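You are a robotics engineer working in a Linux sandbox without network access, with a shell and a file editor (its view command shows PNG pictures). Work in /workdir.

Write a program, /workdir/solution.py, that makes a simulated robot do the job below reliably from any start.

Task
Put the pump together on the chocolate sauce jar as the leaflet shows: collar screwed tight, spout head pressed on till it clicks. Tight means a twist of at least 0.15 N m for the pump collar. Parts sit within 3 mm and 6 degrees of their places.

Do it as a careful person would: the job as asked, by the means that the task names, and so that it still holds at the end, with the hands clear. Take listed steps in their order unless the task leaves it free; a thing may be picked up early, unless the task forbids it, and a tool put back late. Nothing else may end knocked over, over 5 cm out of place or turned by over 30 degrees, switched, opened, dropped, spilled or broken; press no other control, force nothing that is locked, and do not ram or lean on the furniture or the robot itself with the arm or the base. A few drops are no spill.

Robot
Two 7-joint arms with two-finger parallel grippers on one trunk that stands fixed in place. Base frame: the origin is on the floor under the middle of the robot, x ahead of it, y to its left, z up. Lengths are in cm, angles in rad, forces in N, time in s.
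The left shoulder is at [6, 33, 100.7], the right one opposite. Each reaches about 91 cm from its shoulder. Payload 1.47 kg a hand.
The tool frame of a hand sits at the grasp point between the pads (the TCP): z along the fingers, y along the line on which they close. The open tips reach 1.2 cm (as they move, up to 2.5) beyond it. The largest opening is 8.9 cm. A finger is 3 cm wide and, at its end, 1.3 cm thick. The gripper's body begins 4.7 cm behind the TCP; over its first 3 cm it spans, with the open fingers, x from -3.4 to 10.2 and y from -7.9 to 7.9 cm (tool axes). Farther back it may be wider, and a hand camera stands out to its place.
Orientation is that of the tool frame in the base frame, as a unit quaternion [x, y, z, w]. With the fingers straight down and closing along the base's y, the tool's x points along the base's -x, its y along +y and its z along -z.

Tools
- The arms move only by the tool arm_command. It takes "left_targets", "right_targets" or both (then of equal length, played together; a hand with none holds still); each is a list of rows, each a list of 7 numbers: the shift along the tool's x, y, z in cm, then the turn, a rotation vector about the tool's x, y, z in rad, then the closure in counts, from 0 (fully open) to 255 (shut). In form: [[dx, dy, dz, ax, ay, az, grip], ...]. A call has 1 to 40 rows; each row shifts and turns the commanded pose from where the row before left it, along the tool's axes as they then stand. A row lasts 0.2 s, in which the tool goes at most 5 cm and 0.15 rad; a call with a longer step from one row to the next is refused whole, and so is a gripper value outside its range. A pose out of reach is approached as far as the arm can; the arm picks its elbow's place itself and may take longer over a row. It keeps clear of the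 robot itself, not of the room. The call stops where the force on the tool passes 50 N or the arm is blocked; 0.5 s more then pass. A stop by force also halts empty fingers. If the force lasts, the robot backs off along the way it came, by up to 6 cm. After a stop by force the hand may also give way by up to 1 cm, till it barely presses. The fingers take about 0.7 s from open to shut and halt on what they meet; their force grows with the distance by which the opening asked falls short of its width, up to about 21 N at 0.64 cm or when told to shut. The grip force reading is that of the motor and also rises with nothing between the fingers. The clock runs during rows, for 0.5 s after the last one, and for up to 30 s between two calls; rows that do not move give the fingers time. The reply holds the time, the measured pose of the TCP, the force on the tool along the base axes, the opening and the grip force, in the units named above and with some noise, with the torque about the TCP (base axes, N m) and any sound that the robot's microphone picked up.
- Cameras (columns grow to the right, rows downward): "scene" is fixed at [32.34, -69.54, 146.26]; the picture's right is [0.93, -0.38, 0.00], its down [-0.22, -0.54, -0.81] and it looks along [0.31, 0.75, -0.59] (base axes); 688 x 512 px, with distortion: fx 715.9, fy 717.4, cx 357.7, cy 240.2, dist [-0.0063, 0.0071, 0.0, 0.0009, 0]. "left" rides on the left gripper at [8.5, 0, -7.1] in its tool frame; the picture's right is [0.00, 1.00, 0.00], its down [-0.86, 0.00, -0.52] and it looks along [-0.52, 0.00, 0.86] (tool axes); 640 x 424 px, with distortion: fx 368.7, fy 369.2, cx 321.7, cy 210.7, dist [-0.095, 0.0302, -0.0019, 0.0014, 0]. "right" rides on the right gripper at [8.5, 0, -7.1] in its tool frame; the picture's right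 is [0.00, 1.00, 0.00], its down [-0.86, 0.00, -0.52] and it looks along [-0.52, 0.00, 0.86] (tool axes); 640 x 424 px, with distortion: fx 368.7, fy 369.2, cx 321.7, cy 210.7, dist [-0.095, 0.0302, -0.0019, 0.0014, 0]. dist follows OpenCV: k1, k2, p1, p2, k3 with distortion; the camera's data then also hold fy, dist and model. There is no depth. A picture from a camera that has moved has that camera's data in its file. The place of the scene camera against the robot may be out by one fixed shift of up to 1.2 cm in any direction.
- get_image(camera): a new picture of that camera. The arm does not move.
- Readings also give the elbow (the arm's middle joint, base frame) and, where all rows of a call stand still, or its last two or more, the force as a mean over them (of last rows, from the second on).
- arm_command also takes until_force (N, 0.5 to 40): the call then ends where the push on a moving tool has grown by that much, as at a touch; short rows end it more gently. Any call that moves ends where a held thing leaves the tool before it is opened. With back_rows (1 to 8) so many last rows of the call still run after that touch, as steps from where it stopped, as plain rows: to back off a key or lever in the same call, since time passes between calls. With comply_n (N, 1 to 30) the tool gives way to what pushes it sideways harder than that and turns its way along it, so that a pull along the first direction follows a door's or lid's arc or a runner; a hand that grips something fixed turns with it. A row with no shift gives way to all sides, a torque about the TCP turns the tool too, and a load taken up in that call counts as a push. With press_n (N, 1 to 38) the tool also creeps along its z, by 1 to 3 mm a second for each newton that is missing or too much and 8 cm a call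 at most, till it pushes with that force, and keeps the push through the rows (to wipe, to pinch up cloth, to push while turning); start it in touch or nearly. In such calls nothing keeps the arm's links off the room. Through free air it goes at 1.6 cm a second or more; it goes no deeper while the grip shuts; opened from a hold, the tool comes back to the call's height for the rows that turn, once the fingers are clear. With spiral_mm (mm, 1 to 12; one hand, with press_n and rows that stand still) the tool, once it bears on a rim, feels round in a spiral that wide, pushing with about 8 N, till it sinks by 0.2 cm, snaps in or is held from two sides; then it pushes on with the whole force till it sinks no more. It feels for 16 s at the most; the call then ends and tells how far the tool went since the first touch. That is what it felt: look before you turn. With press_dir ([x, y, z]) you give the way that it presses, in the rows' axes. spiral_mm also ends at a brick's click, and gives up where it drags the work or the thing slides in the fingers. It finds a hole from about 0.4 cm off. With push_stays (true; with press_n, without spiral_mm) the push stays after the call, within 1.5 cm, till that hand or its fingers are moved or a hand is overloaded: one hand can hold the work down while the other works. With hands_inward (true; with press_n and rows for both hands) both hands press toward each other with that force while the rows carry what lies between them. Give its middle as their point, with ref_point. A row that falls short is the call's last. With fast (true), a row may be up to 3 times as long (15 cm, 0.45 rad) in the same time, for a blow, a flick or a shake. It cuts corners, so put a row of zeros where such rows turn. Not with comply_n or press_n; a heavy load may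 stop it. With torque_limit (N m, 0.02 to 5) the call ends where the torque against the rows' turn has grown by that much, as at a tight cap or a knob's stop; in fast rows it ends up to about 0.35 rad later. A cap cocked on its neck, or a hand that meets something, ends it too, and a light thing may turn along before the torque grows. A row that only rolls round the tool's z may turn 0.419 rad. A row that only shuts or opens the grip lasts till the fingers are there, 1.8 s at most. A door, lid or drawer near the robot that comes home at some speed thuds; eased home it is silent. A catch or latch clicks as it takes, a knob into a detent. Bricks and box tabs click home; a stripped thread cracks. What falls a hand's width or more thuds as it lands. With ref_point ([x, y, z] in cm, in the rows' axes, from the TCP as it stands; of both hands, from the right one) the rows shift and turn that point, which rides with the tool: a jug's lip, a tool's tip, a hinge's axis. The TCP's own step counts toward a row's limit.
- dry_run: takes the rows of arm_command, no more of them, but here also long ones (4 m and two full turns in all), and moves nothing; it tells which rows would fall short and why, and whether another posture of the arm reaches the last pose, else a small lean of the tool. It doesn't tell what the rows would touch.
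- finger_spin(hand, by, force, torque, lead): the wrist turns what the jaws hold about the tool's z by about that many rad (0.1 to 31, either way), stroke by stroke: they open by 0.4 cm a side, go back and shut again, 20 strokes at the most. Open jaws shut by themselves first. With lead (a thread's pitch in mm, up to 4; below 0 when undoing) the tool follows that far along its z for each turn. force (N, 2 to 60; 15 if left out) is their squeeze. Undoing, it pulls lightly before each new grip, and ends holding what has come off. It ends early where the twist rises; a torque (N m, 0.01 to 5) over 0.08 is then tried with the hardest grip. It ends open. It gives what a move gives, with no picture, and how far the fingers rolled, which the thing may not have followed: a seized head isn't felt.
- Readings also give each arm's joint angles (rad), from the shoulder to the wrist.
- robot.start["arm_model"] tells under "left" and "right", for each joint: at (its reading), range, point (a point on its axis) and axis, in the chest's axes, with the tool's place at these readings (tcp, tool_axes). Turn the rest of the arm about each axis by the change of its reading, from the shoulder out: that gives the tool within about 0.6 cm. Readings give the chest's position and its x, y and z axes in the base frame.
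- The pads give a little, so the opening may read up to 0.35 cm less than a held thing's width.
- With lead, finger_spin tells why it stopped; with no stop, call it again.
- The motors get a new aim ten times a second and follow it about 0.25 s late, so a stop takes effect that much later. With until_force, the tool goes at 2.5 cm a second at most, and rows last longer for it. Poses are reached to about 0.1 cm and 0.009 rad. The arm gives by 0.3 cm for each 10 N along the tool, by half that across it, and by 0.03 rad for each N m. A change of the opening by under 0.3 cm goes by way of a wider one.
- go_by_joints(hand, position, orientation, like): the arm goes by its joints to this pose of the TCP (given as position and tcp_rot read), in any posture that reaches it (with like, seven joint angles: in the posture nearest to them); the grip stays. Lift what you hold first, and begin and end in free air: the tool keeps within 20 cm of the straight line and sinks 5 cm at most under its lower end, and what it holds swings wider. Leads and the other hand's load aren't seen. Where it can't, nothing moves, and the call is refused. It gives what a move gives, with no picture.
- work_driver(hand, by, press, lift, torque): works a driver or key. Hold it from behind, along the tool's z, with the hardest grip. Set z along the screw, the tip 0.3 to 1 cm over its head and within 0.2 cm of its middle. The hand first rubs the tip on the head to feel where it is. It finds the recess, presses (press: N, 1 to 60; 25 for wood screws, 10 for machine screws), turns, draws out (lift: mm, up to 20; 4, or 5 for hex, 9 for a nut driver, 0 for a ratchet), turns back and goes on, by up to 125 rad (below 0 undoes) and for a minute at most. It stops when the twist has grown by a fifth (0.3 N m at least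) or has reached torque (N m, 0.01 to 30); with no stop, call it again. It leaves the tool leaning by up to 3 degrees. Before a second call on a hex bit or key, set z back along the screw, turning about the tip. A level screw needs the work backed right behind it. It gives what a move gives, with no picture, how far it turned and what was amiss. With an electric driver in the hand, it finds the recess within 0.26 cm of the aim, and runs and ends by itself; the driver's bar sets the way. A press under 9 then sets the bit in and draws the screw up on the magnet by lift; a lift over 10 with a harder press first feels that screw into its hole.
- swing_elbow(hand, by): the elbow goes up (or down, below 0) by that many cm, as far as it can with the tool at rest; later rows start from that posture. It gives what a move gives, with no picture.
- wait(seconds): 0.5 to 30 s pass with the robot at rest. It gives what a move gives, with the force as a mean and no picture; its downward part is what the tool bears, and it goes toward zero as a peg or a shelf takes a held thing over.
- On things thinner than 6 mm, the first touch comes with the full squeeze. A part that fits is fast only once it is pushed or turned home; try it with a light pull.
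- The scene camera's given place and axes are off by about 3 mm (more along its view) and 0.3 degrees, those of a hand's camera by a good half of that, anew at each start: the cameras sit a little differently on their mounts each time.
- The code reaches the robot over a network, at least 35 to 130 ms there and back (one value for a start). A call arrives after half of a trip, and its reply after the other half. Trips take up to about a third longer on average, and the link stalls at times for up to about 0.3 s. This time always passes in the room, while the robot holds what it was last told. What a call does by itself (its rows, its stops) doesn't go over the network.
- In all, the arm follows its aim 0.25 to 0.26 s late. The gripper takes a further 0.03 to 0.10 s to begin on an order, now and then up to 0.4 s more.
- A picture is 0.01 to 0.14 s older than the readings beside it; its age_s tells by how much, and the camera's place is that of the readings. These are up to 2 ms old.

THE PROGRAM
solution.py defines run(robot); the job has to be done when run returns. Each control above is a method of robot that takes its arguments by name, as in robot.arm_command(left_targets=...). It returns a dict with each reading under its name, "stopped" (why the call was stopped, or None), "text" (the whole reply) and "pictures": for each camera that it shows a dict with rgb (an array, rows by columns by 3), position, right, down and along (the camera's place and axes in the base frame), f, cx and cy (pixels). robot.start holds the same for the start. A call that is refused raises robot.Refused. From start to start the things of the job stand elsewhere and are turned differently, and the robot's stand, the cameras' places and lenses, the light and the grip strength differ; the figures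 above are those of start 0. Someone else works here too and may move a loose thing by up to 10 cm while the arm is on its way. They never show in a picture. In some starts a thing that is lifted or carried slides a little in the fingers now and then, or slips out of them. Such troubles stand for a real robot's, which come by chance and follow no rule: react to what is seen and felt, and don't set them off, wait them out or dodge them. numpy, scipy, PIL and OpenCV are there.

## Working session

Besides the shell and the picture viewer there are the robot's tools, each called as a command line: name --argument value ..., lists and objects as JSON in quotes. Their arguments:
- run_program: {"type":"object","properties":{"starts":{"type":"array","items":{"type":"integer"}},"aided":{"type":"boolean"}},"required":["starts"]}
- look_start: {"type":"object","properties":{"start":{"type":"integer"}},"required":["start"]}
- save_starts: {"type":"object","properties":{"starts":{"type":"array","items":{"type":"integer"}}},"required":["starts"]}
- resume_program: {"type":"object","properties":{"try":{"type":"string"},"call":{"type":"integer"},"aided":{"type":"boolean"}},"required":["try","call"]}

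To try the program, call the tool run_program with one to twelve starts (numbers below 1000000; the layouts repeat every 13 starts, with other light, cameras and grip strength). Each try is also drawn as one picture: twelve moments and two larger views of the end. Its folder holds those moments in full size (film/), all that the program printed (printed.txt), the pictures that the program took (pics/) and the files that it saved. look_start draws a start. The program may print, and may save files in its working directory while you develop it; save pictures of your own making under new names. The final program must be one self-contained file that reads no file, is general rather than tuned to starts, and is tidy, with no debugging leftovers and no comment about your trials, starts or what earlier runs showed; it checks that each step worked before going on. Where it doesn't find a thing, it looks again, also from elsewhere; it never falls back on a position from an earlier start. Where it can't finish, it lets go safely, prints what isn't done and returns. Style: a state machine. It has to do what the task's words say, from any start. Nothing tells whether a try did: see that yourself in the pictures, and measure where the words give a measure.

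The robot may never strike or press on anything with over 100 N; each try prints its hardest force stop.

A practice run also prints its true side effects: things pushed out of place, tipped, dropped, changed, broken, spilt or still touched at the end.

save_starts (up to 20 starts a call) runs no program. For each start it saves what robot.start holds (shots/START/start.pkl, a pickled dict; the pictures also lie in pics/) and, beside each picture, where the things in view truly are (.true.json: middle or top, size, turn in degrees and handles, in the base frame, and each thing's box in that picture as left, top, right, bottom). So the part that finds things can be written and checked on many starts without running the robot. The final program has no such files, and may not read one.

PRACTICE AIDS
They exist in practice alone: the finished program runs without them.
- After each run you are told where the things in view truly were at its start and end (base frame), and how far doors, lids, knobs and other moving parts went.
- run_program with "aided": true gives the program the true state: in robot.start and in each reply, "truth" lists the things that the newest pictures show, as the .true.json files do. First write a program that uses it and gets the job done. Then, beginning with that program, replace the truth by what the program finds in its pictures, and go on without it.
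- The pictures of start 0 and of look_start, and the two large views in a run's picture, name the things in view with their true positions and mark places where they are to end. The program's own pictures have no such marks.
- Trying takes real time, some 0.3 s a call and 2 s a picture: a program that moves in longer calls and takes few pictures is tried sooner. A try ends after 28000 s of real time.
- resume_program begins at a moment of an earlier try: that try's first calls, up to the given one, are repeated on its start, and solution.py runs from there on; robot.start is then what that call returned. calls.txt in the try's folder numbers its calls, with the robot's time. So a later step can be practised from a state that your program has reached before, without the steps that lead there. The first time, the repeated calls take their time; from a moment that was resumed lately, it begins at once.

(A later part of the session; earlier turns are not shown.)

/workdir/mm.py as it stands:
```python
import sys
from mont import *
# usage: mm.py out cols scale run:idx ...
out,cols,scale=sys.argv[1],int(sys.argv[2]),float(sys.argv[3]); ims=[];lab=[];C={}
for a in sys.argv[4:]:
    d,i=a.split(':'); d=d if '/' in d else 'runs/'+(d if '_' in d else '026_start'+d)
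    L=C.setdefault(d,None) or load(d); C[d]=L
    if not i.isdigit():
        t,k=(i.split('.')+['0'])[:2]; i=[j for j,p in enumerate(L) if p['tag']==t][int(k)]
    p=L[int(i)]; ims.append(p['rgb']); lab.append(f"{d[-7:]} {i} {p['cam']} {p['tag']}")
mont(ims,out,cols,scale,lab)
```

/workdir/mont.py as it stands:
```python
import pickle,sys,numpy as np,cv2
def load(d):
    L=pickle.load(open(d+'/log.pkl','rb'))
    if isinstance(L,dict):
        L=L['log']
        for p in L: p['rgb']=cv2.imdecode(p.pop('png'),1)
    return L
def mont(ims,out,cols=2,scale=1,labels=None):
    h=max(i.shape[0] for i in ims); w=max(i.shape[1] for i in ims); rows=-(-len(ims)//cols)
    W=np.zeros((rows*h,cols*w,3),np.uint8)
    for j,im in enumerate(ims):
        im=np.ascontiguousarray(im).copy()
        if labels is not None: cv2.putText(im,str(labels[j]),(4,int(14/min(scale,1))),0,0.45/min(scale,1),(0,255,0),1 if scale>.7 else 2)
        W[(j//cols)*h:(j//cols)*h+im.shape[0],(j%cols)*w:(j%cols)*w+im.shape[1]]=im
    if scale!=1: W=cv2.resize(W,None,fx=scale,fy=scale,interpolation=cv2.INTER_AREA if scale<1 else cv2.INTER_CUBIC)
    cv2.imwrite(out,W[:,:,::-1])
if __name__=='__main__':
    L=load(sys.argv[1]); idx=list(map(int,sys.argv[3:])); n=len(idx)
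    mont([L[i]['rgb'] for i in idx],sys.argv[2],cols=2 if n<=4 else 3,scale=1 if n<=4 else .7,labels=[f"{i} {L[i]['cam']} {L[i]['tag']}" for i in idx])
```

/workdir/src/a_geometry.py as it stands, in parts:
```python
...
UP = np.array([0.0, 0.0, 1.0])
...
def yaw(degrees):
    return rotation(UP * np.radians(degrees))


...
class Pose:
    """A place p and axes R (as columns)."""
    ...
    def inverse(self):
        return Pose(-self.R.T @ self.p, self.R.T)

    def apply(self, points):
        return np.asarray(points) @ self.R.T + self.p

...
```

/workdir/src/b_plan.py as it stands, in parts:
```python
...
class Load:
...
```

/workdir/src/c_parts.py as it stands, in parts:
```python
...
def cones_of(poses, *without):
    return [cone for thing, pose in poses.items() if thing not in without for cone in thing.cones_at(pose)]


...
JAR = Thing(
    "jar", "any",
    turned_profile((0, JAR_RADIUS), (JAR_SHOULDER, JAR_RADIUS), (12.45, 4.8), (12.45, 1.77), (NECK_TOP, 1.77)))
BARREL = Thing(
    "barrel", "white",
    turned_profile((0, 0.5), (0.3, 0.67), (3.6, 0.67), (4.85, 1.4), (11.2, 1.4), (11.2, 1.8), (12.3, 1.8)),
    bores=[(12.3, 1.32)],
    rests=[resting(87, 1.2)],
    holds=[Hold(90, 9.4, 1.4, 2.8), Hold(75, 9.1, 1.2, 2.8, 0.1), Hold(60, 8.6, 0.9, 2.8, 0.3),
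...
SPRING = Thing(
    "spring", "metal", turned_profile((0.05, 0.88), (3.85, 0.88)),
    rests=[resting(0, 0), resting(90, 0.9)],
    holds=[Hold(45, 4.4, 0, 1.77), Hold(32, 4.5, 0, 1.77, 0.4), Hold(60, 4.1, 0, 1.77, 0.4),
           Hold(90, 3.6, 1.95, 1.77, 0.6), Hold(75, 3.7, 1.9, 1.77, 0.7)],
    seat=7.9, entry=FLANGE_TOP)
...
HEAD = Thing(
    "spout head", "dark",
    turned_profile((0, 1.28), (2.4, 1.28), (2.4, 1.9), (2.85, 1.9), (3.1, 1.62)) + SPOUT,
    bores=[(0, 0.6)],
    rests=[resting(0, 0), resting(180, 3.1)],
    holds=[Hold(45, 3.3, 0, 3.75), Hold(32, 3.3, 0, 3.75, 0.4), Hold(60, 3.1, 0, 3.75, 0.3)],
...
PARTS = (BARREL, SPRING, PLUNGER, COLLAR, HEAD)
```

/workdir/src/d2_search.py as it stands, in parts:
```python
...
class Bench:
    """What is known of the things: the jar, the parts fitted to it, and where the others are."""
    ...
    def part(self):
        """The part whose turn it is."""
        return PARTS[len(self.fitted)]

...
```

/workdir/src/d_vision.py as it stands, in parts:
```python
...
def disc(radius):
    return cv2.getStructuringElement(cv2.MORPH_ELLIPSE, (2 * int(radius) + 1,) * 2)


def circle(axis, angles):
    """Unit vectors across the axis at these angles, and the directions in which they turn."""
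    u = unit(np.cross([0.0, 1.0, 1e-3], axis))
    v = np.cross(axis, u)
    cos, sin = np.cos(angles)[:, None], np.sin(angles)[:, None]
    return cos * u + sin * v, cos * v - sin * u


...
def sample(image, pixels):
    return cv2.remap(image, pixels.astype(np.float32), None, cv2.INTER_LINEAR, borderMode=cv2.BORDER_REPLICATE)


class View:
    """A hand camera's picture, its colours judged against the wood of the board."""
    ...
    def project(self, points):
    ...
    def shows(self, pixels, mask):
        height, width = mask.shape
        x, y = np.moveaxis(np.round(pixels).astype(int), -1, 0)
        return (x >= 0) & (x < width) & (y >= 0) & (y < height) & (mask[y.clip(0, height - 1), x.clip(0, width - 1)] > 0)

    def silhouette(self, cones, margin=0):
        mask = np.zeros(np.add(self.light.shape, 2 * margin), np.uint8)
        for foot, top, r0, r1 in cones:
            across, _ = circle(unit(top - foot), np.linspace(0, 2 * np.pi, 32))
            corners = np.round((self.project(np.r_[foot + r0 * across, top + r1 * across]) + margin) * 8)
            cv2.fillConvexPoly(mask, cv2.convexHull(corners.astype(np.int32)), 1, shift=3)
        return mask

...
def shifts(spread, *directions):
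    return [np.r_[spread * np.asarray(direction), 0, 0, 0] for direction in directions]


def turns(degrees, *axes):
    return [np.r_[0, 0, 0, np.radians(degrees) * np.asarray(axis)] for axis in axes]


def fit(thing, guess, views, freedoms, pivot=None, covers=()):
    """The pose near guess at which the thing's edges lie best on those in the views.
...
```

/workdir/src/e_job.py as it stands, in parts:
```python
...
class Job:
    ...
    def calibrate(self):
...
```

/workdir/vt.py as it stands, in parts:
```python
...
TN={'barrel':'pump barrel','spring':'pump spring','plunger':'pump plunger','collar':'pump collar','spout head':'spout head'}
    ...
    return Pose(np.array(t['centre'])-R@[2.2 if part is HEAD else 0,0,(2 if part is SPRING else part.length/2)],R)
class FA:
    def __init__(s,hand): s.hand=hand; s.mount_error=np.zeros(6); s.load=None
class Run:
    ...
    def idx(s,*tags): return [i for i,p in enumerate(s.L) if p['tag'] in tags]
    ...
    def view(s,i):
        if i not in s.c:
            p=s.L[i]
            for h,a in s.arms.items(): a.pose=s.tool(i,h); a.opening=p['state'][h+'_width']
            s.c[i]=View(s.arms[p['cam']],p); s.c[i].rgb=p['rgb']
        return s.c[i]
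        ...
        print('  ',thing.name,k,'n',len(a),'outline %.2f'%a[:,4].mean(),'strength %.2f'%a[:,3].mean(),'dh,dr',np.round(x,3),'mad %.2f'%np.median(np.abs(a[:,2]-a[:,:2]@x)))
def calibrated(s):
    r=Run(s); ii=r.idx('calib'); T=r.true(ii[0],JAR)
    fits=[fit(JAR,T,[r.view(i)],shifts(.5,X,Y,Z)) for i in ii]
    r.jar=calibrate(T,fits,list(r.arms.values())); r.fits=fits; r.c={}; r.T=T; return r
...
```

run_program --starts '[1,2,3,4,5,7,8,9,10,11,12,13]' --aided true

```text
start 1: the program ran to its end; ended at 329 s after 221 calls; force stops 0; side effects: none; picture: runs/030_start1/film.png
truly, at the start (base frame, cm): pump barrel middle [69.2, 30.6, 76.3], turned -115.0 degrees; pump spring middle [68.4, 19.3, 76.8], turned -32.0 degrees; pump plunger middle [67.5, 15.0, 79.0], turned -90.0 degrees; pump collar middle [61.6, 12.2, 76.2], turned -50.0 degrees; spout head middle [65.7, -25.6, 76.3], turned -11.0 degrees
truly, at the end (base frame, cm): pump barrel middle [72.0, 7.6, 76.3], turned 119.0 degrees; pump spring middle [66.2, 11.2, 75.7], turned -168.0 degrees; pump plunger middle [64.1, 6.2, 75.6], turned -75.0 degrees; pump collar middle [63.1, 9.6, 76.2], turned 36.0 degrees; spout head middle [65.6, -11.6, 76.1], turned -141.0 degrees

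barr [-2.6  6.7  1.5] t86 True 
spri [-7.8 10.1  0.9] t90 True 
plun [-10.6   6.9   0.8] t93 True 
coll [-11.4   8.6   1.4] t0 True 
spou [ -8.9 -12.6   1.3] t75 True

start 2: the program ran to its end; ended at 316 s after 194 calls; force stops 0; side effects: none; picture: runs/030_start2/film.png
truly, at the start (base frame, cm): pump barrel middle [62.0, 26.6, 76.3], turned -122.0 degrees; pump spring middle [61.0, 19.5, 76.8], turned 99.0 degrees; pump plunger middle [67.5, 20.0, 79.0], turned -90.0 degrees; pump collar middle [71.9, -19.2, 76.2], turned -12.0 degrees; spout head middle [62.1, 5.5, 76.3], turned 110.0 degrees; chocolate sauce jar middle [74.5, 6.0, 81.7], turned -90.0 degrees
truly, at the end (base frame, cm): pump barrel middle [67.6, 29.6, 76.3], turned 15.0 degrees; pump spring middle [72.8, 15.4, 75.7], turned 141.0 degrees; pump plunger middle [74.4, 6.0, 81.0], turned -112.0 degrees; pump collar middle [71.6, -9.2, 76.2], turned -1.0 degrees; spout head middle [56.4, 13.3, 75.0], turned 175.0 degrees

barr [-6.9 23.6  1.5] t87 True 
spri [-1.7  9.4  0.9] t90 True 
plun [-0.2  0.1  6.2] t0 False 
coll [ -3.  -15.1   1.4] t0 True 
spou [-18.2   7.4   0.2] t75 False

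start 3: the program ran to its end; ended at 281 s after 170 calls; force stops 0; side effects: none; picture: runs/030_start3/film.png
truly, at the start (base frame, cm): pump barrel middle [67.8, 27.6, 76.3], turned 44.0 degrees; pump spring middle [55.1, 10.4, 76.8], turned 111.0 degrees; pump plunger middle [62.5, 15.0, 79.0], turned -90.0 degrees; pump collar middle [56.9, -2.2, 76.2], turned 125.0 degrees; spout head middle [63.0, -25.1, 76.3], turned -132.0 degrees; chocolate sauce jar middle [69.5, 1.0, 81.7], turned -90.0 degrees
truly, at the end (base frame, cm): pump barrel middle [74.9, 13.7, 76.3], turned -96.0 degrees; pump spring middle [69.8, 0.5, 89.1], turned 54.0 degrees; pump plunger middle [65.2, 7.9, 79.0], turned -111.0 degrees; pump collar middle [58.9, -3.1, 76.2], turned 133.0 degrees; spout head middle [65.9, -15.2, 76.3], turned -108.0 degrees

barr [ 5.4 12.7  1.5] t87 True 
spri [ 0.3 -0.5 14.3] t56 False 
plun [-4.3  6.9  4.2] t0 True 
coll [-10.6  -4.1   1.4] t0 True 
spou [ -3.6 -16.2   1.5] t0 True

start 4: the program ran to its end; ended at 316 s after 211 calls; force stops 0; side effects: none; picture: runs/030_start4/film.png
truly, at the start (base frame, cm): pump barrel middle [57.0, -4.8, 76.3], turned -168.0 degrees; pump spring middle [74.1, 10.5, 76.8], turned 99.0 degrees; pump plunger middle [62.5, 15.0, 79.0], turned -90.0 degrees; pump collar middle [68.7, -18.8, 76.2], turned 135.0 degrees; spout head middle [71.7, -30.8, 76.3], turned -92.0 degrees; chocolate sauce jar middle [69.5, 1.0, 81.7], turned -90.0 degrees
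truly, at the end (base frame, cm): pump barrel middle [54.6, -6.2, 76.2], turned -89.0 degrees; pump spring middle [74.8, 7.6, 75.7], turned -164.0 degrees; pump plunger middle [64.4, 11.5, 79.0], turned -101.0 degrees; pump collar middle [68.2, -11.8, 76.2], turned 145.0 degrees; spout head middle [66.5, -12.9, 78.2], turned -107.0 degrees

barr [-14.9  -7.2   1.4] t91 True 
spri [5.3 6.6 0.9] t90 True 
plun [-5.1 10.5  4.2] t0 True 
coll [ -1.3 -12.7   1.4] t0 True 
spou [ -3.  -13.9   3.4] t76 False

start 5: the program ran to its end; ended at 302 s after 191 calls; force stops 0; side effects: none; picture: runs/030_start5/film.png
truly, at the start (base frame, cm): pump barrel middle [57.0, -8.5, 76.2], turned -75.0 degrees; pump spring middle [59.0, 26.9, 76.8], turned -86.0 degrees; pump plunger middle [62.5, 10.0, 79.0], turned -90.0 degrees; pump collar middle [66.7, -25.4, 76.2], turned -136.0 degrees; spout head middle [55.8, -23.2, 76.3], turned -177.0 degrees; chocolate sauce jar middle [69.5, -4.0, 81.7], turned -90.0 degrees
truly, at the end (base frame, cm): pump barrel middle [56.0, -9.1, 76.2], turned -78.0 degrees; pump spring middle [67.1, 2.1, 75.7], turned 117.0 degrees; pump plunger middle [69.6, 10.3, 75.6], turned -100.0 degrees; pump collar middle [66.0, -14.1, 76.2], turned -134.0 degrees; spout head middle [60.5, -16.6, 76.3], turned -123.0 degrees

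barr [-13.5  -5.1   1.4] t91 True 
spri [-2.5  6.4  0.9] t90 True 
plun [ 0.1 14.3  0.8] t93 True 
coll [ -3.8 -10.3   1.4] t0 True 
spou [ -9.  -12.6   1.5] t0 True

start 7: the program ran to its end; ended at 309 s after 199 calls; force stops 0; side effects: none; picture: runs/030_start7/film.png
truly, at the start (base frame, cm): pump barrel middle [68.3, 34.4, 76.3], turned 148.0 degrees; pump spring middle [58.2, 18.8, 76.8], turned 135.0 degrees; pump plunger middle [62.5, 25.0, 79.0], turned -90.0 degrees; pump collar middle [81.3, -7.3, 76.2], turned -165.0 degrees; spout head middle [56.0, 8.8, 76.3], turned -92.0 degrees
truly, at the end (base frame, cm): pump barrel middle [67.8, 31.4, 76.3], turned -60.0 degrees; pump spring middle [65.9, 16.7, 76.8], turned 60.0 degrees; pump plunger middle [61.2, 21.9, 75.6], turned -139.0 degrees; pump collar middle [76.7, -2.5, 76.2], turned -153.0 degrees; spout head middle [62.6, 5.1, 76.3], turned -78.0 degrees

barr [-1.7 20.4  1.5] t87 True 
spri [-3.6  5.7  2. ] t0 True 
plun [-8.3 10.9  0.8] t93 True 
coll [  7.2 -13.5   1.4] t0 True 
spou [-6.8 -5.9  1.5] t1 True

start 8: the program ran to its end; ended at 299 s after 192 calls; force stops 0; side effects: none; picture: runs/030_start8/film.png
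truly, at the start (base frame, cm): pump barrel middle [63.7, -1.2, 76.3], turned -151.0 degrees; pump spring middle [61.6, 15.1, 76.8], turned 160.0 degrees; pump plunger middle [67.5, 15.0, 79.0], turned -90.0 degrees; pump collar middle [73.0, -9.8, 76.2], turned 88.0 degrees; spout head middle [63.7, -12.3, 76.3], turned 102.0 degrees
truly, at the end (base frame, cm): pump barrel middle [64.2, -0.3, 76.3], turned -149.0 degrees; pump spring middle [92.0, 10.1, 75.7], turned -10.0 degrees; pump plunger middle [74.7, 9.9, 75.6], turned 92.0 degrees; pump collar middle [73.2, -9.9, 76.2], turned 86.0 degrees; spout head middle [67.6, -2.0, 76.0], turned -108.0 degrees

barr [-11.   -1.7   1.5] t87 True 
spri [-5.3 12.   0.9] t90 True 
plun [0.2 8.9 0.8] t93 True 
coll [ -1.3 -10.9   1.4] t0 True 
spou [-6.9 -3.   1.2] t76 False

start 9: the program ran to its end; ended at 298 s after 189 calls; force stops 0; side effects: none; picture: runs/030_start9/film.png
truly, at the start (base frame, cm): pump barrel middle [69.9, 27.0, 76.3], turned 122.0 degrees; pump spring middle [70.3, 7.5, 76.8], turned 18.0 degrees; pump plunger middle [62.5, 10.0, 79.0], turned -90.0 degrees; pump collar middle [55.1, -12.0, 76.2], turned 46.0 degrees; spout head middle [71.0, -19.3, 76.3], turned 175.0 degrees; chocolate sauce jar middle [69.5, -4.0, 81.7], turned -90.0 degrees
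truly, at the end (base frame, cm): pump barrel middle [73.3, 16.2, 76.3], turned 87.0 degrees; pump spring middle [67.4, 10.5, 75.7], turned 43.0 degrees; pump plunger middle [63.2, -2.1, 75.6], turned 79.0 degrees; pump collar middle [60.7, -11.1, 76.2], turned 56.0 degrees; spout head middle [71.5, -18.1, 76.1], turned -173.0 degrees

barr [ 3.8 20.2  1.5] t87 True 
spri [-2.1 14.5  0.9] t90 True 
plun [-6.3  1.9  0.8] t93 True 
coll [-8.8 -7.1  1.4] t0 True 
spou [  2.  -14.1   1.3] t75 False

start 10: the program ran to its end; ended at 294 s after 192 calls; force stops 0; side effects: none; picture: runs/030_start10/film.png
truly, at the start (base frame, cm): pump barrel middle [73.6, 21.2, 76.3], turned -123.0 degrees; pump spring middle [60.7, 15.0, 76.8], turned -13.0 degrees; pump plunger middle [62.5, 10.0, 79.0], turned -90.0 degrees; pump collar middle [59.0, -19.0, 76.2], turned 139.0 degrees; spout head middle [69.2, -34.0, 76.3], turned 96.0 degrees
truly, at the end (base frame, cm): pump barrel middle [69.8, 13.9, 76.3], turned -179.0 degrees; pump spring middle [60.9, 15.0, 76.8], turned 1.0 degrees; pump plunger middle [54.3, 2.7, 75.6], turned -158.0 degrees; pump collar middle [61.3, -15.6, 76.2], turned 144.0 degrees; spout head middle [64.7, -25.5, 76.1], turned -142.0 degrees

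barr [ 0.4 17.9  1.5] t87 True 
spri [-8.5 19.   2. ] t0 True 
plun [-15.1   6.7   0.8] t93 True 
coll [ -8.1 -11.6   1.4] t0 True 
spou [ -4.7 -21.5   1.3] t75 True

start 11: the program ran to its end; ended at 308 s after 195 calls; force stops 0; side effects: none; picture: runs/030_start11/film.png
truly, at the start (base frame, cm): pump barrel middle [57.4, -3.8, 76.3], turned -180.0 degrees; pump spring middle [67.2, 25.9, 76.8], turned -35.0 degrees; pump plunger middle [62.5, 10.0, 79.0], turned -90.0 degrees; pump collar middle [73.3, -19.0, 76.2], turned -118.0 degrees; spout head middle [56.2, -21.4, 76.3], turned 51.0 degrees; chocolate sauce jar middle [69.5, -4.0, 81.7], turned -90.0 degrees
truly, at the end (base frame, cm): pump barrel middle [54.9, 13.7, 76.3], turned 178.0 degrees; pump spring middle [67.4, 19.5, 75.7], turned 3.0 degrees; pump plunger middle [78.0, 16.1, 75.6], turned 93.0 degrees; pump collar middle [69.0, -13.7, 76.2], turned -117.0 degrees; spout head middle [58.3, -19.9, 76.3], turned 35.0 degrees

barr [-14.6  17.7   1.5] t87 True 
spri [-2.1 23.5  0.9] t90 True 
plun [ 8.5 20.1  0.8] t93 True 
coll [-0.5 -9.7  1.4] t0 True 
spou [-11.2 -15.9   1.5] t0 True

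start 12: the program ran to its end; ended at 299 s after 188 calls; force stops 0; side effects: none; picture: runs/030_start12/film.png
truly, at the start (base frame, cm): pump barrel middle [61.6, 3.3, 76.2], turned -80.0 degrees; pump spring middle [64.5, -4.6, 76.8], turned -178.0 degrees; pump plunger middle [67.5, 10.0, 79.0], turned -90.0 degrees; pump collar middle [71.1, -15.1, 76.2], turned -109.0 degrees; spout head middle [75.0, -25.8, 76.3], turned 105.0 degrees
truly, at the end (base frame, cm): pump barrel middle [61.6, 1.4, 76.2], turned -65.0 degrees; pump spring middle [70.7, -9.2, 76.8], turned -150.0 degrees; pump plunger middle [70.5, 3.6, 79.0], turned -112.0 degrees; pump collar middle [72.0, -17.4, 76.2], turned 161.0 degrees; spout head middle [70.9, -27.5, 76.1], turned 44.0 degrees

barr [-12.9   5.4   1.4] t90 True 
spri [-3.7 -5.5  2. ] t0 True 
plun [-3.9  7.6  4.2] t0 True 
coll [ -2.4 -13.4   1.4] t180 True 
spou [ -3.6 -23.5   1.3] t75 False

start 13: the program ran to its end; ended at 305 s after 184 calls; force stops 0; side effects: none; picture: runs/030_start13/film.png
truly, at the start (base frame, cm): pump barrel middle [67.7, -9.6, 76.3], turned 143.0 degrees; pump spring middle [55.9, 9.7, 76.8], turned -17.0 degrees; pump plunger middle [62.5, 20.0, 79.0], turned -90.0 degrees; pump collar middle [73.6, -24.6, 76.2], turned -16.0 degrees; spout head middle [56.0, 3.3, 76.3], turned -75.0 degrees; chocolate sauce jar middle [69.5, 6.0, 81.7], turned -90.0 degrees
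truly, at the end (base frame, cm): pump barrel middle [62.1, -6.5, 76.3], turned 171.0 degrees; pump spring middle [55.9, 9.7, 76.8], turned -14.0 degrees; pump plunger middle [55.0, 21.0, 75.6], turned -137.0 degrees; pump collar middle [69.5, -5.9, 76.2], turned 2.0 degrees; spout head middle [57.4, -0.5, 76.1], turned -20.0 degrees

barr [ -9.3 -11.5   1.5] t87 True 
spri [-13.6   3.8   2. ] t0 True 
plun [-14.5  15.    0.8] t94 True 
coll [ -0.  -11.9   1.4] t0 True 
spou [-12.1  -6.5   1.3] t75 False
```

```bash
cd /workdir; python3 mm.py v/a.png 3 0.8 030_start2:dropped.16 030_start8:dropped.17 030_start5:dropped.18 030_start9:dropped.16 030_start1:dropped.17 030_start12:dropped.17
```

```text
(no output)
```

View /workdir/v/a.png

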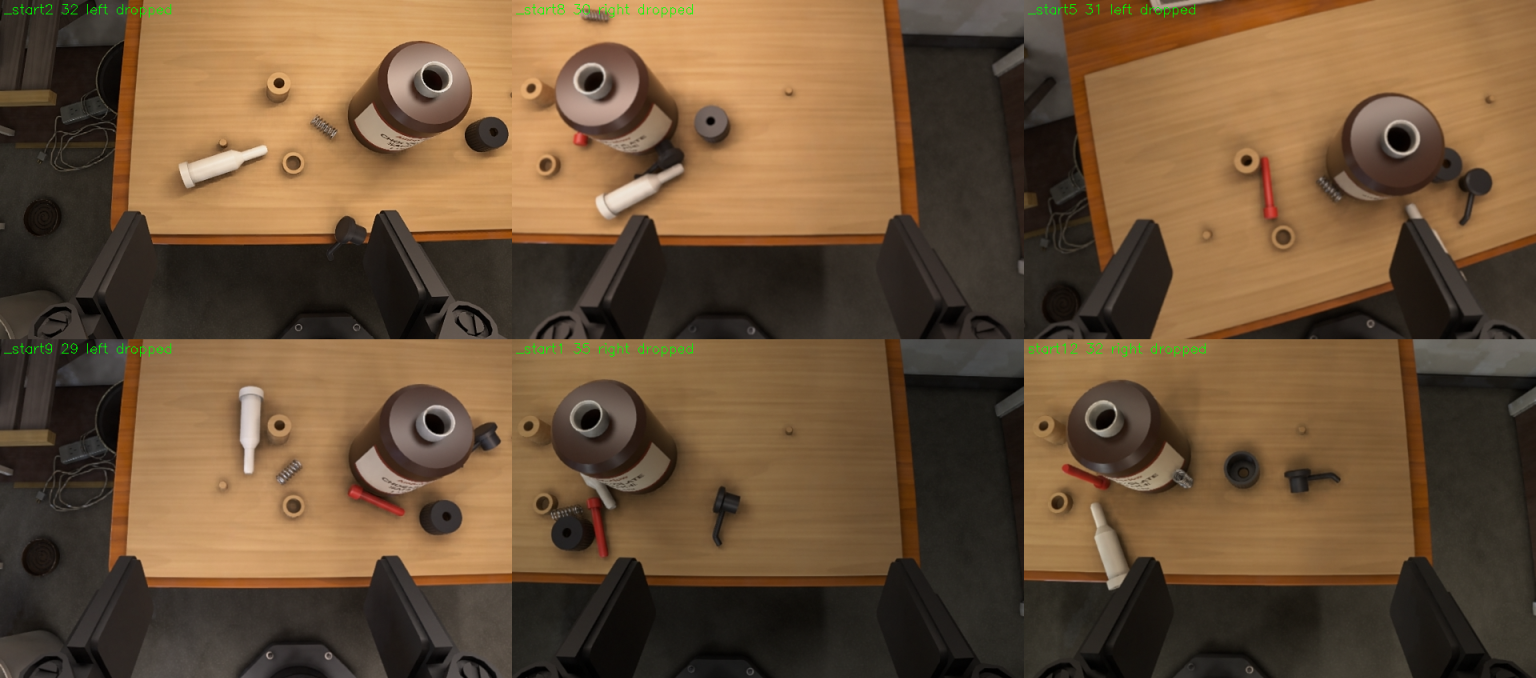

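```bash
cd /workdir; cat > t1.py <<'E'
exec(open('/workdir/vt.py').read())
ims=[]
for d,k in (('runs/030_start2',0),('runs/030_start5',2),('runs/030_start9',0)):
    r=Run(d); i=r.idx('dropped')[16+k]; v=r.view(i)
    L=v.light; dev=np.abs(L-cv2.medianBlur(np.clip(L*100+150,0,255).astype(np.uint8),41).astype(np.float32)/100+1.5)
    g=np.hypot(cv2.Sobel(L,-1,1,0),cv2.Sobel(L,-1,0,1))/8
    f=lambda a:cv2.cvtColor(np.clip(a*255,0,255).astype(np.uint8),cv2.COLOR_GRAY2RGB)
    ims+=[x[40:300,80:420] for x in (v.rgb,f(dev*2),f(g*15))]
mont(ims,'v/a.png',3,1.5)
E
python3 t1.py
```

```text
(no output)
```

View /workdir/v/a.png

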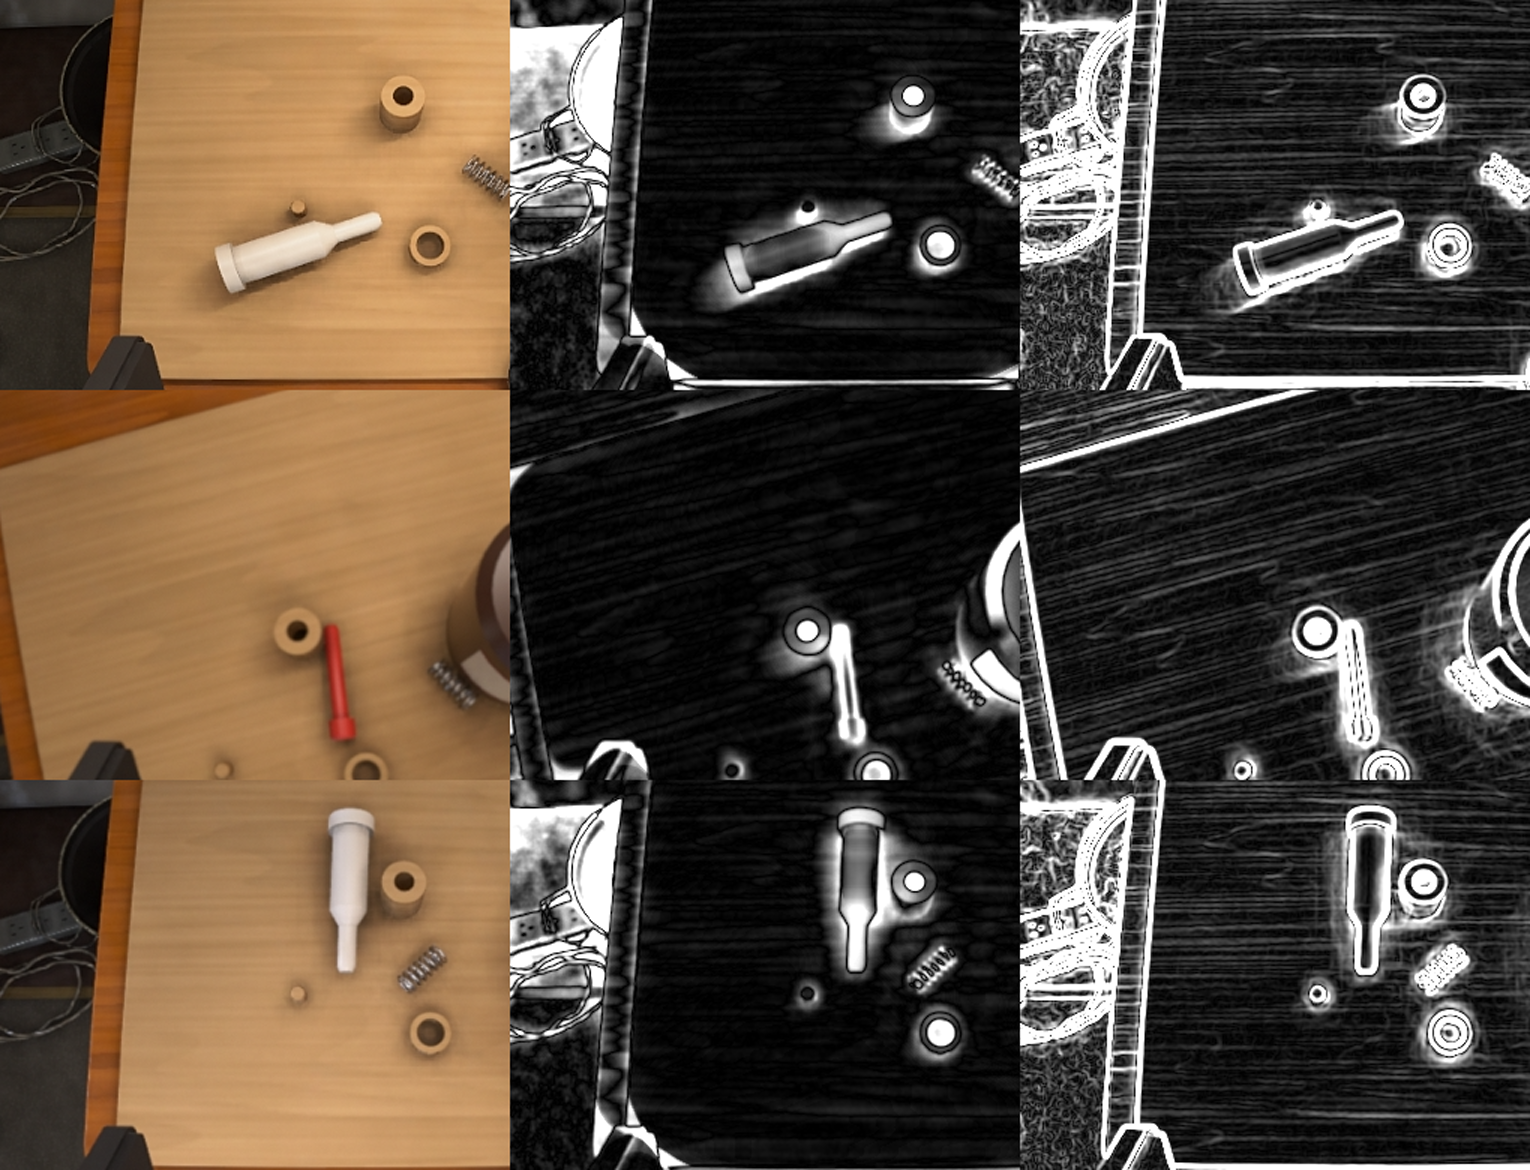

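```bash
cd /workdir; python3 - <<'E'
s=open('vt.py').read()
s=s.replace("""            s.c[i]=View(s.arms[p['cam']],p)""","""            if 'job' in p:
                for h,a in s.arms.items():
                    a.mount_error=p['job']['mount'][h]; l=p['job']['loads'].get(h); a.load=l and Load(BY[l[0]],Pose(*l[1]),l[2],None)
            s.c[i]=View(s.arms[p['cam']],p)""")
s=s.replace("class FA:","BY={p.name:p for p in PARTS}\nclass FA:")
s+='''
def bench_at(r,i):
    j=r.L[i]['job']; b=Bench(); b.jar=Pose(*j['jar']); b.fitted=list(PARTS[:j['fitted']]); b.places={BY[k]:Pose(*v) for k,v in j['places'].items()}; return b
'''
open('vt.py','w').write(s)
E
cat > t1.py <<'E'
exec(open('/workdir/vt.py').read())
from scipy.optimize import minimize
for d in ('runs/030_start2','runs/030_start9','runs/030_start11'):
    r=Run(d); ii=r.idx('dropped')[-4:]; V=[r.view(i) for i in ii]; jar=bench_at(r,ii[0]).jar
    def rim(x,sign):
        out=circle(UP,np.linspace(0,6.28,40))[0]; c=jar.p+x[:3]; sc=[]
        for v in V:
            a,b=v.project(c+(x[3]-.08)*out),v.project(c+(x[3]+.08)*out)
            if v.shows(a,v.free).all(): dd=sign*(sample(v.light,a[None])-sample(v.light,b[None])); sc.append((dd/(np.abs(dd)+.1)).mean())
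        return np.mean(sc)*(len(sc)>1) if sc else 0
    for name,xr,yr,h,rad,sign in (('sock',(-1,9),(14,22),3.4,.72,-1),('sock',(-1,9),(14,22),3.4,1.6,1),('ring',(-9,-5),(12,16),1.2,1.05,-1),('ring',(-9,-5),(12,16),1.2,1.55,1),('pegL',(-7,0),(21,28),1.2,.58,1),('pegR',(-3,6),(-26,-17),1.2,.58,1)):
        best=max(((rim(np.array([x,y,h,rad]),sign),x,y) for x in np.arange(*xr,.25) for y in np.arange(*yr,.25)))
        o=minimize(lambda x:-rim(x,sign),[best[1],best[2],h,rad],method='Nelder-Mead',options=dict(initial_simplex=np.array([best[1],best[2],h,rad])+np.r_[np.zeros((1,4)),np.diag([.1,.1,.3,.05])]))
        print(d[-7:],name,o.x,'%.2f'%-o.fun)
E
python3 t1.py
```

```text
_start2 sock [ 4.04 16.06  3.35  0.69] 0.85
_start2 sock [ 4.03 16.07  3.26  1.66] 0.54
_start2 ring [-6.97 14.02  1.2   1.  ] 0.81
_start2 ring [-6.98 14.03  1.14  1.55] 0.60
_start2 pegL [-4.04 24.01  1.26  0.48] 0.58
_start2 pegR [  0.27 -17.09   1.27   0.52] 0.15
_start9 sock [ 3.95 16.    3.49  0.69] 0.86
_start9 sock [ 3.95 16.03  3.4   1.67] 0.65
_start9 ring [-7.03 14.01  1.27  1.  ] 0.83
_start9 ring [-7.03 14.02  1.23  1.55] 0.62
_start9 pegL [-4.08 23.96  1.5   0.48] 0.52
_start9 pegR [  4.43 -18.23   1.16   0.65] 0.20
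start11 sock [ 4.   16.    3.48  0.67] 0.84
start11 sock [ 3.98 16.01  3.45  1.67] 0.61
start11 ring [-7.   14.03  1.25  0.98] 0.80
start11 ring [-6.99 14.03  1.18  1.55] 0.61
start11 pegL [-3.96 23.99  1.35  0.51] 0.61
start11 pegR [  4.77 -22.97   0.71   0.54] 0.12
```

```bash
cd /workdir; cat > t1.py <<'E'
exec(open('/workdir/vt.py').read())
STANDS = ((3.4, 1.67, 0.69), (1.2, 1.55, 1.0), (1.35, 0.5, 0.0))
def find_stands(view, jar, covers):
    grid = jar.p + np.dstack([*np.mgrid[-17:21:0.1, -40:40:0.1], np.zeros((380, 800))])
    known = view.free & view.table & (cv2.dilate(view.silhouette(covers), disc(2)) == 0)
    offsets = np.mgrid[-2:2.05:0.1, -2:2.05:0.1]; distance=np.hypot(*offsets)
    out=[]
    for k,(height, radius, bore) in enumerate(STANDS):
        pixels = view.project(grid + UP * height)
        slope = np.array(np.gradient(sample(view.light, pixels))) * view.shows(pixels, known)
        slope /= np.hypot(*slope) + 0.02
        rims = (np.abs(distance - bore) < 0.08) * (bore > 0) - 1.0 * (np.abs(distance - radius) < 0.08)
        kernels = offsets / (distance + 1e-9) * rims / np.abs(rims).sum()
        score = sum(cv2.filter2D(s, -1, kernel) for s, kernel in zip(slope, kernels))
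        for ij in np.argwhere((score > 0.25) & (score == cv2.dilate(score, disc(15)))): out.append((k,score[tuple(ij)],grid[tuple(ij)]-jar.p))
    return out
true=[(0,(4,16)),(1,(-7,14)),(2,(-4,24))]
T={0:[],1:[],2:[]};F=[]
for d in sorted(glob.glob('runs/030_*')):
    r=Run(d); ii=r.idx('survey')[:2]+r.idx('dropped')[4:8]; jar=bench_at(r,ii[-1]).jar
    for i in ii:
        j=i+1
        while r.L[j]['tag']==r.L[i]['tag']: j+=1
        b=bench_at(r,j)
        t=time.time(); o=find_stands(r.view(i),b.jar,cones_of({JAR:b.jar,**b.places})); t=time.time()-t
        for k,s,p in o:
            if any(k==kk and np.hypot(*(p[:2]-q))<.6 for kk,q in true): T[k].append(s)
            else: F.append((k,round(float(s),2),p[:2].round(0).tolist(),d[-2:],i))
print(t)
for k in T: print(k,np.sort(T[k]))
for k in T: print(k,[f[1:3] for f in sorted(F,key=lambda f:-f[1]) if f[0]==k][:50])
E
python3 t1.py
```

```text
0.6311695575714111
0 [0.5  0.62 0.69 0.72 0.73 0.73 0.73 0.74 0.74 0.74 0.75 0.75 0.75 0.75 0.76 0.76 0.76 0.77 0.77 0.77 0.77 0.77 0.77 0.78 0.78 0.78 0.78 0.79 0.79 0.79 0.79 0.79 0.79 0.79 0.79 0.79 0.79 0.79 0.8
 0.8  0.8  0.81 0.81 0.81 0.81 0.81 0.81 0.81 0.81 0.82 0.82 0.82 0.83 0.83 0.83 0.83 0.84 0.84 0.84 0.84 0.85 0.85 0.85 0.85 0.85 0.85 0.86 0.88 0.89]
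1 [0.27 0.27 0.28 0.3  0.31 0.32 0.32 0.33 0.33 0.33 0.33 0.33 0.34 0.34 0.34 0.34 0.35 0.36 0.36 0.36 0.36 0.36 0.36 0.36 0.37 0.38 0.39 0.4  0.41 0.42 0.44 0.44 0.44 0.45 0.45 0.46]
2 [0.51 0.53 0.55 0.56 0.57 0.58 0.59 0.6  0.61 0.62 0.67 0.69 0.69 0.7  0.73 0.74 0.74 0.75 0.75 0.75 0.75 0.75 0.76 0.77 0.77 0.77 0.77 0.78 0.78 0.78 0.78 0.78 0.79 0.79 0.79 0.79 0.8  0.8  0.8
 0.8  0.8  0.8  0.82 0.82 0.82 0.84 0.84 0.84 0.85]
0 [(0.49, [7.0, 40.0]), (0.44, [2.0, 40.0]), (0.37, [-16.0, -4.0]), (0.36, [-16.0, 35.0]), (0.36, [7.0, 40.0]), (0.33, [-16.0, 9.0]), (0.33, [-16.0, 35.0]), (0.32, [-16.0, -7.0]), (0.32, [3.0, 39.0]), (0.32, [-1.0, 35.0]), (0.31, [-16.0, -16.0]), (0.31, [-15.0, -2.0]), (0.31, [-15.0, -5.0]), (0.31, [7.0, 40.0]), (0.31, [-15.0, 0.0]), (0.31, [-4.0, 40.0]), (0.3, [-16.0, -15.0]), (0.3, [3.0, 18.0]), (0.3, [3.0, 39.0]), (0.3, [3.0, 39.0]), (0.29, [-15.0, 11.0]), (0.29, [-16.0, -29.0]), (0.29, [11.0, 39.0]), (0.29, [5.0, 40.0]), (0.29, [-15.0, 18.0]), (0.29, [2.0, 16.0]), (0.29, [1.0, 35.0]), (0.28, [-16.0, 5.0]), (0.28, [-15.0, 35.0]), (0.28, [-16.0, 35.0]), (0.28, [-16.0, 7.0]), (0.28, [1.0, 39.0]), (0.28, [-12.0, 35.0]), (0.28, [-16.0, -29.0]), (0.28, [4.0, -35.0]), (0.28, [-15.0, 34.0]), (0.28, [-16.0, -5.0]), (0.28, [-12.0, 35.0]), (0.28, [-16.0, -13.0]), (0.27, [-0.0, 34.0]), (0.27, [-16.0, -12.0]), (0.27, [-6.0, 17.0]), (0.27, [-15.0, 35.0]), (0.27, [-16.0, -20.0]), (0.27, [-4.0, 9.0]), (0.27, [-16.0, -12.0]), (0.27, [10.0, 37.0]), (0.27, [-2.0, 37.0]), (0.27, [-17.0, -6.0]), (0.27, [-1.0, 35.0])]
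1 [(0.66, [5.0, 16.0]), (0.66, [4.0, 16.0]), (0.64, [5.0, 16.0]), (0.64, [4.0, 16.0]), (0.64, [4.0, 16.0]), (0.64, [5.0, 16.0]), (0.64, [5.0, 16.0]), (0.64, [4.0, 16.0]), (0.64, [4.0, 18.0]), (0.63, [4.0, 16.0]), (0.63, [5.0, 16.0]), (0.63, [5.0, 18.0]), (0.63, [5.0, 16.0]), (0.63, [4.0, 16.0]), (0.62, [5.0, 16.0]), (0.62, [5.0, 16.0]), (0.62, [5.0, 18.0]), (0.62, [4.0, 18.0]), (0.62, [5.0, 16.0]), (0.62, [5.0, 18.0]), (0.62, [5.0, 18.0]), (0.62, [4.0, 18.0]), (0.62, [5.0, 16.0]), (0.62, [4.0, 18.0]), (0.61, [5.0, 18.0]), (0.61, [5.0, 16.0]), (0.61, [5.0, 16.0]), (0.61, [5.0, 18.0]), (0.6, [4.0, 18.0]), (0.6, [5.0, 18.0]), (0.6, [4.0, 18.0]), (0.6, [4.0, 16.0]), (0.6, [5.0, 16.0]), (0.6, [5.0, 18.0]), (0.6, [5.0, 18.0]), (0.6, [4.0, 18.0]), (0.6, [5.0, 18.0]), (0.6, [4.0, 18.0]), (0.6, [5.0, 18.0]), (0.59, [5.0, 18.0]), (0.59, [5.0, 18.0]), (0.59, [4.0, 18.0]), (0.59, [5.0, 16.0]), (0.59, [5.0, 16.0]), (0.59, [4.0, 16.0]), (0.59, [5.0, 16.0]), (0.59, [5.0, 16.0]), (0.58, [5.0, 18.0]), (0.58, [5.0, 16.0]), (0.58, [5.0, 16.0])]
2 [(0.68, [4.0, -22.0]), (0.64, [4.0, -22.0]), (0.64, [4.0, -22.0]), (0.63, [4.0, -22.0]), (0.63, [4.0, -22.0]), (0.59, [3.0, 16.0]), (0.59, [5.0, 16.0]), (0.58, [4.0, 16.0]), (0.58, [4.0, -22.0]), (0.58, [5.0, 17.0]), (0.57, [5.0, 16.0]), (0.57, [5.0, 17.0]), (0.57, [5.0, 17.0]), (0.57, [5.0, 17.0]), (0.57, [6.0, 17.0]), (0.57, [5.0, 17.0]), (0.57, [3.0, 16.0]), (0.57, [5.0, 17.0]), (0.57, [5.0, 17.0]), (0.57, [5.0, 17.0]), (0.57, [5.0, 16.0]), (0.57, [6.0, 17.0]), (0.57, [5.0, 18.0]), (0.56, [5.0, 16.0]), (0.56, [3.0, 17.0]), (0.56, [5.0, 16.0]), (0.56, [-17.0, 13.0]), (0.56, [4.0, 16.0]), (0.56, [5.0, 17.0]), (0.56, [4.0, 16.0]), (0.56, [-17.0, -4.0]), (0.56, [5.0, 17.0]), (0.56, [5.0, 17.0]), (0.56, [5.0, 16.0]), (0.56, [5.0, 17.0]), (0.56, [4.0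, 16.0]), (0.56, [6.0, 17.0]), (0.56, [5.0, 16.0]), (0.55, [5.0, 14.0]), (0.55, [4.0, 15.0]), (0.55, [4.0, 15.0]), (0.55, [5.0, 17.0]), (0.55, [5.0, 16.0]), (0.55, [-17.0, 14.0]), (0.55, [5.0, 15.0]), (0.55, [5.0, 15.0]), (0.55, [4.0, 17.0]), (0.55, [4.0, 15.0]), (0.55, [3.0, 16.0]), (0.55, [5.0, 16.0])]
```

```bash
cd /workdir; cat > t2.py <<'E'
exec(open('/workdir/vt.py').read())
def true_in_hand(r,i,part,tool):
    t=r.L[i]['truth'][TN[part.name]]
    R=yaw(t['yaw']-90) if part is HEAD else np.eye(3)
    return Pose(np.array(t['centre'])-R@[2.2 if part is HEAD else 0,0,(2 if part is SPRING else part.length/2)],R)
Q={p.name:[] for p in PARTS}
for d in sorted(glob.glob('runs/029_*')):
    r=Run(d); ii=r.idx('align'); cal=r.idx('calibrate'); T=r.true(cal[0],JAR)
    calibrate(T,[fit(JAR,T,[r.view(i)],shifts(.5,X,Y,Z)) for i in cal],list(r.arms.values())); r.c={}
    for a,b,c in zip(ii[::3],ii[1::3],ii[2::3]):
        h=r.L[c]['cam']; w=r.L[c]['state'][h+'_width']; part=min(PARTS,key=lambda p:min(abs(x.width-w) for x in p.holds[:1])) 
        if abs(w-3.55)<.1 and r.L[c]['call']<140: part=BARREL
        tool=r.tool(c); P=true_in_hand(r,c,part,tool); arm=r.arms[h]; arm.load=Load(part,tool.inverse()@P,w,None); arm.other.load=None
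        B=Bench(); B.jar=r.true(c,JAR); B.fitted=list(PARTS[:PARTS.index(part)]); V=[r.view(c),r.view(b)]; x,y,z=tool.R.T
        f=fit(part,P,V,shifts(0.25, x, z) + shifts(0.06, y) + turns(3.5, y) + (turns(4, UP) if part is HEAD else []),tool.apply(UP),cones_of(B.poses,part))
        Q[part.name].append('%s:%.2f/%.2f'%(d[-2:],f.support,f.detail))
for k in Q: print(k,*Q[k])
E
python3 t2.py
```

```text
barrel 15:0.86/0.88 16:0.75/0.91 17:0.69/0.82 18:0.15/0.34 18:0.34/0.48 19:0.94/0.85 20:0.78/0.89 21:0.86/0.73 22:0.87/0.90 23:0.91/0.94 24:0.49/0.86 25:0.92/0.92 26:0.19/0.34
spring 15:0.97/0.00 16:0.94/0.00 17:0.92/0.00 18:0.90/0.00 19:0.88/0.00 20:0.86/0.00 21:0.88/0.00 22:0.73/0.00 24:0.77/0.00 25:0.88/0.00
plunger 15:0.90/0.70 16:0.94/0.80 17:0.99/0.73 18:0.86/0.83 19:0.83/0.67 20:0.90/0.57 21:0.92/0.60 22:0.96/0.46 24:0.98/0.42 25:0.90/0.72
collar 15:0.82/0.60 16:0.88/0.62 17:0.82/0.79 18:0.80/0.73 19:0.83/0.56 20:0.77/0.50 21:0.76/0.87 22:0.80/0.53 24:0.84/0.71 25:0.71/0.70
spout head 15:0.95/0.79 16:0.95/0.93 17:0.98/0.74 18:0.82/0.82 19:0.91/0.70 20:0.84/0.89 21:0.98/0.76 22:0.75/0.49 24:0.95/0.86 25:0.98/0.80
```

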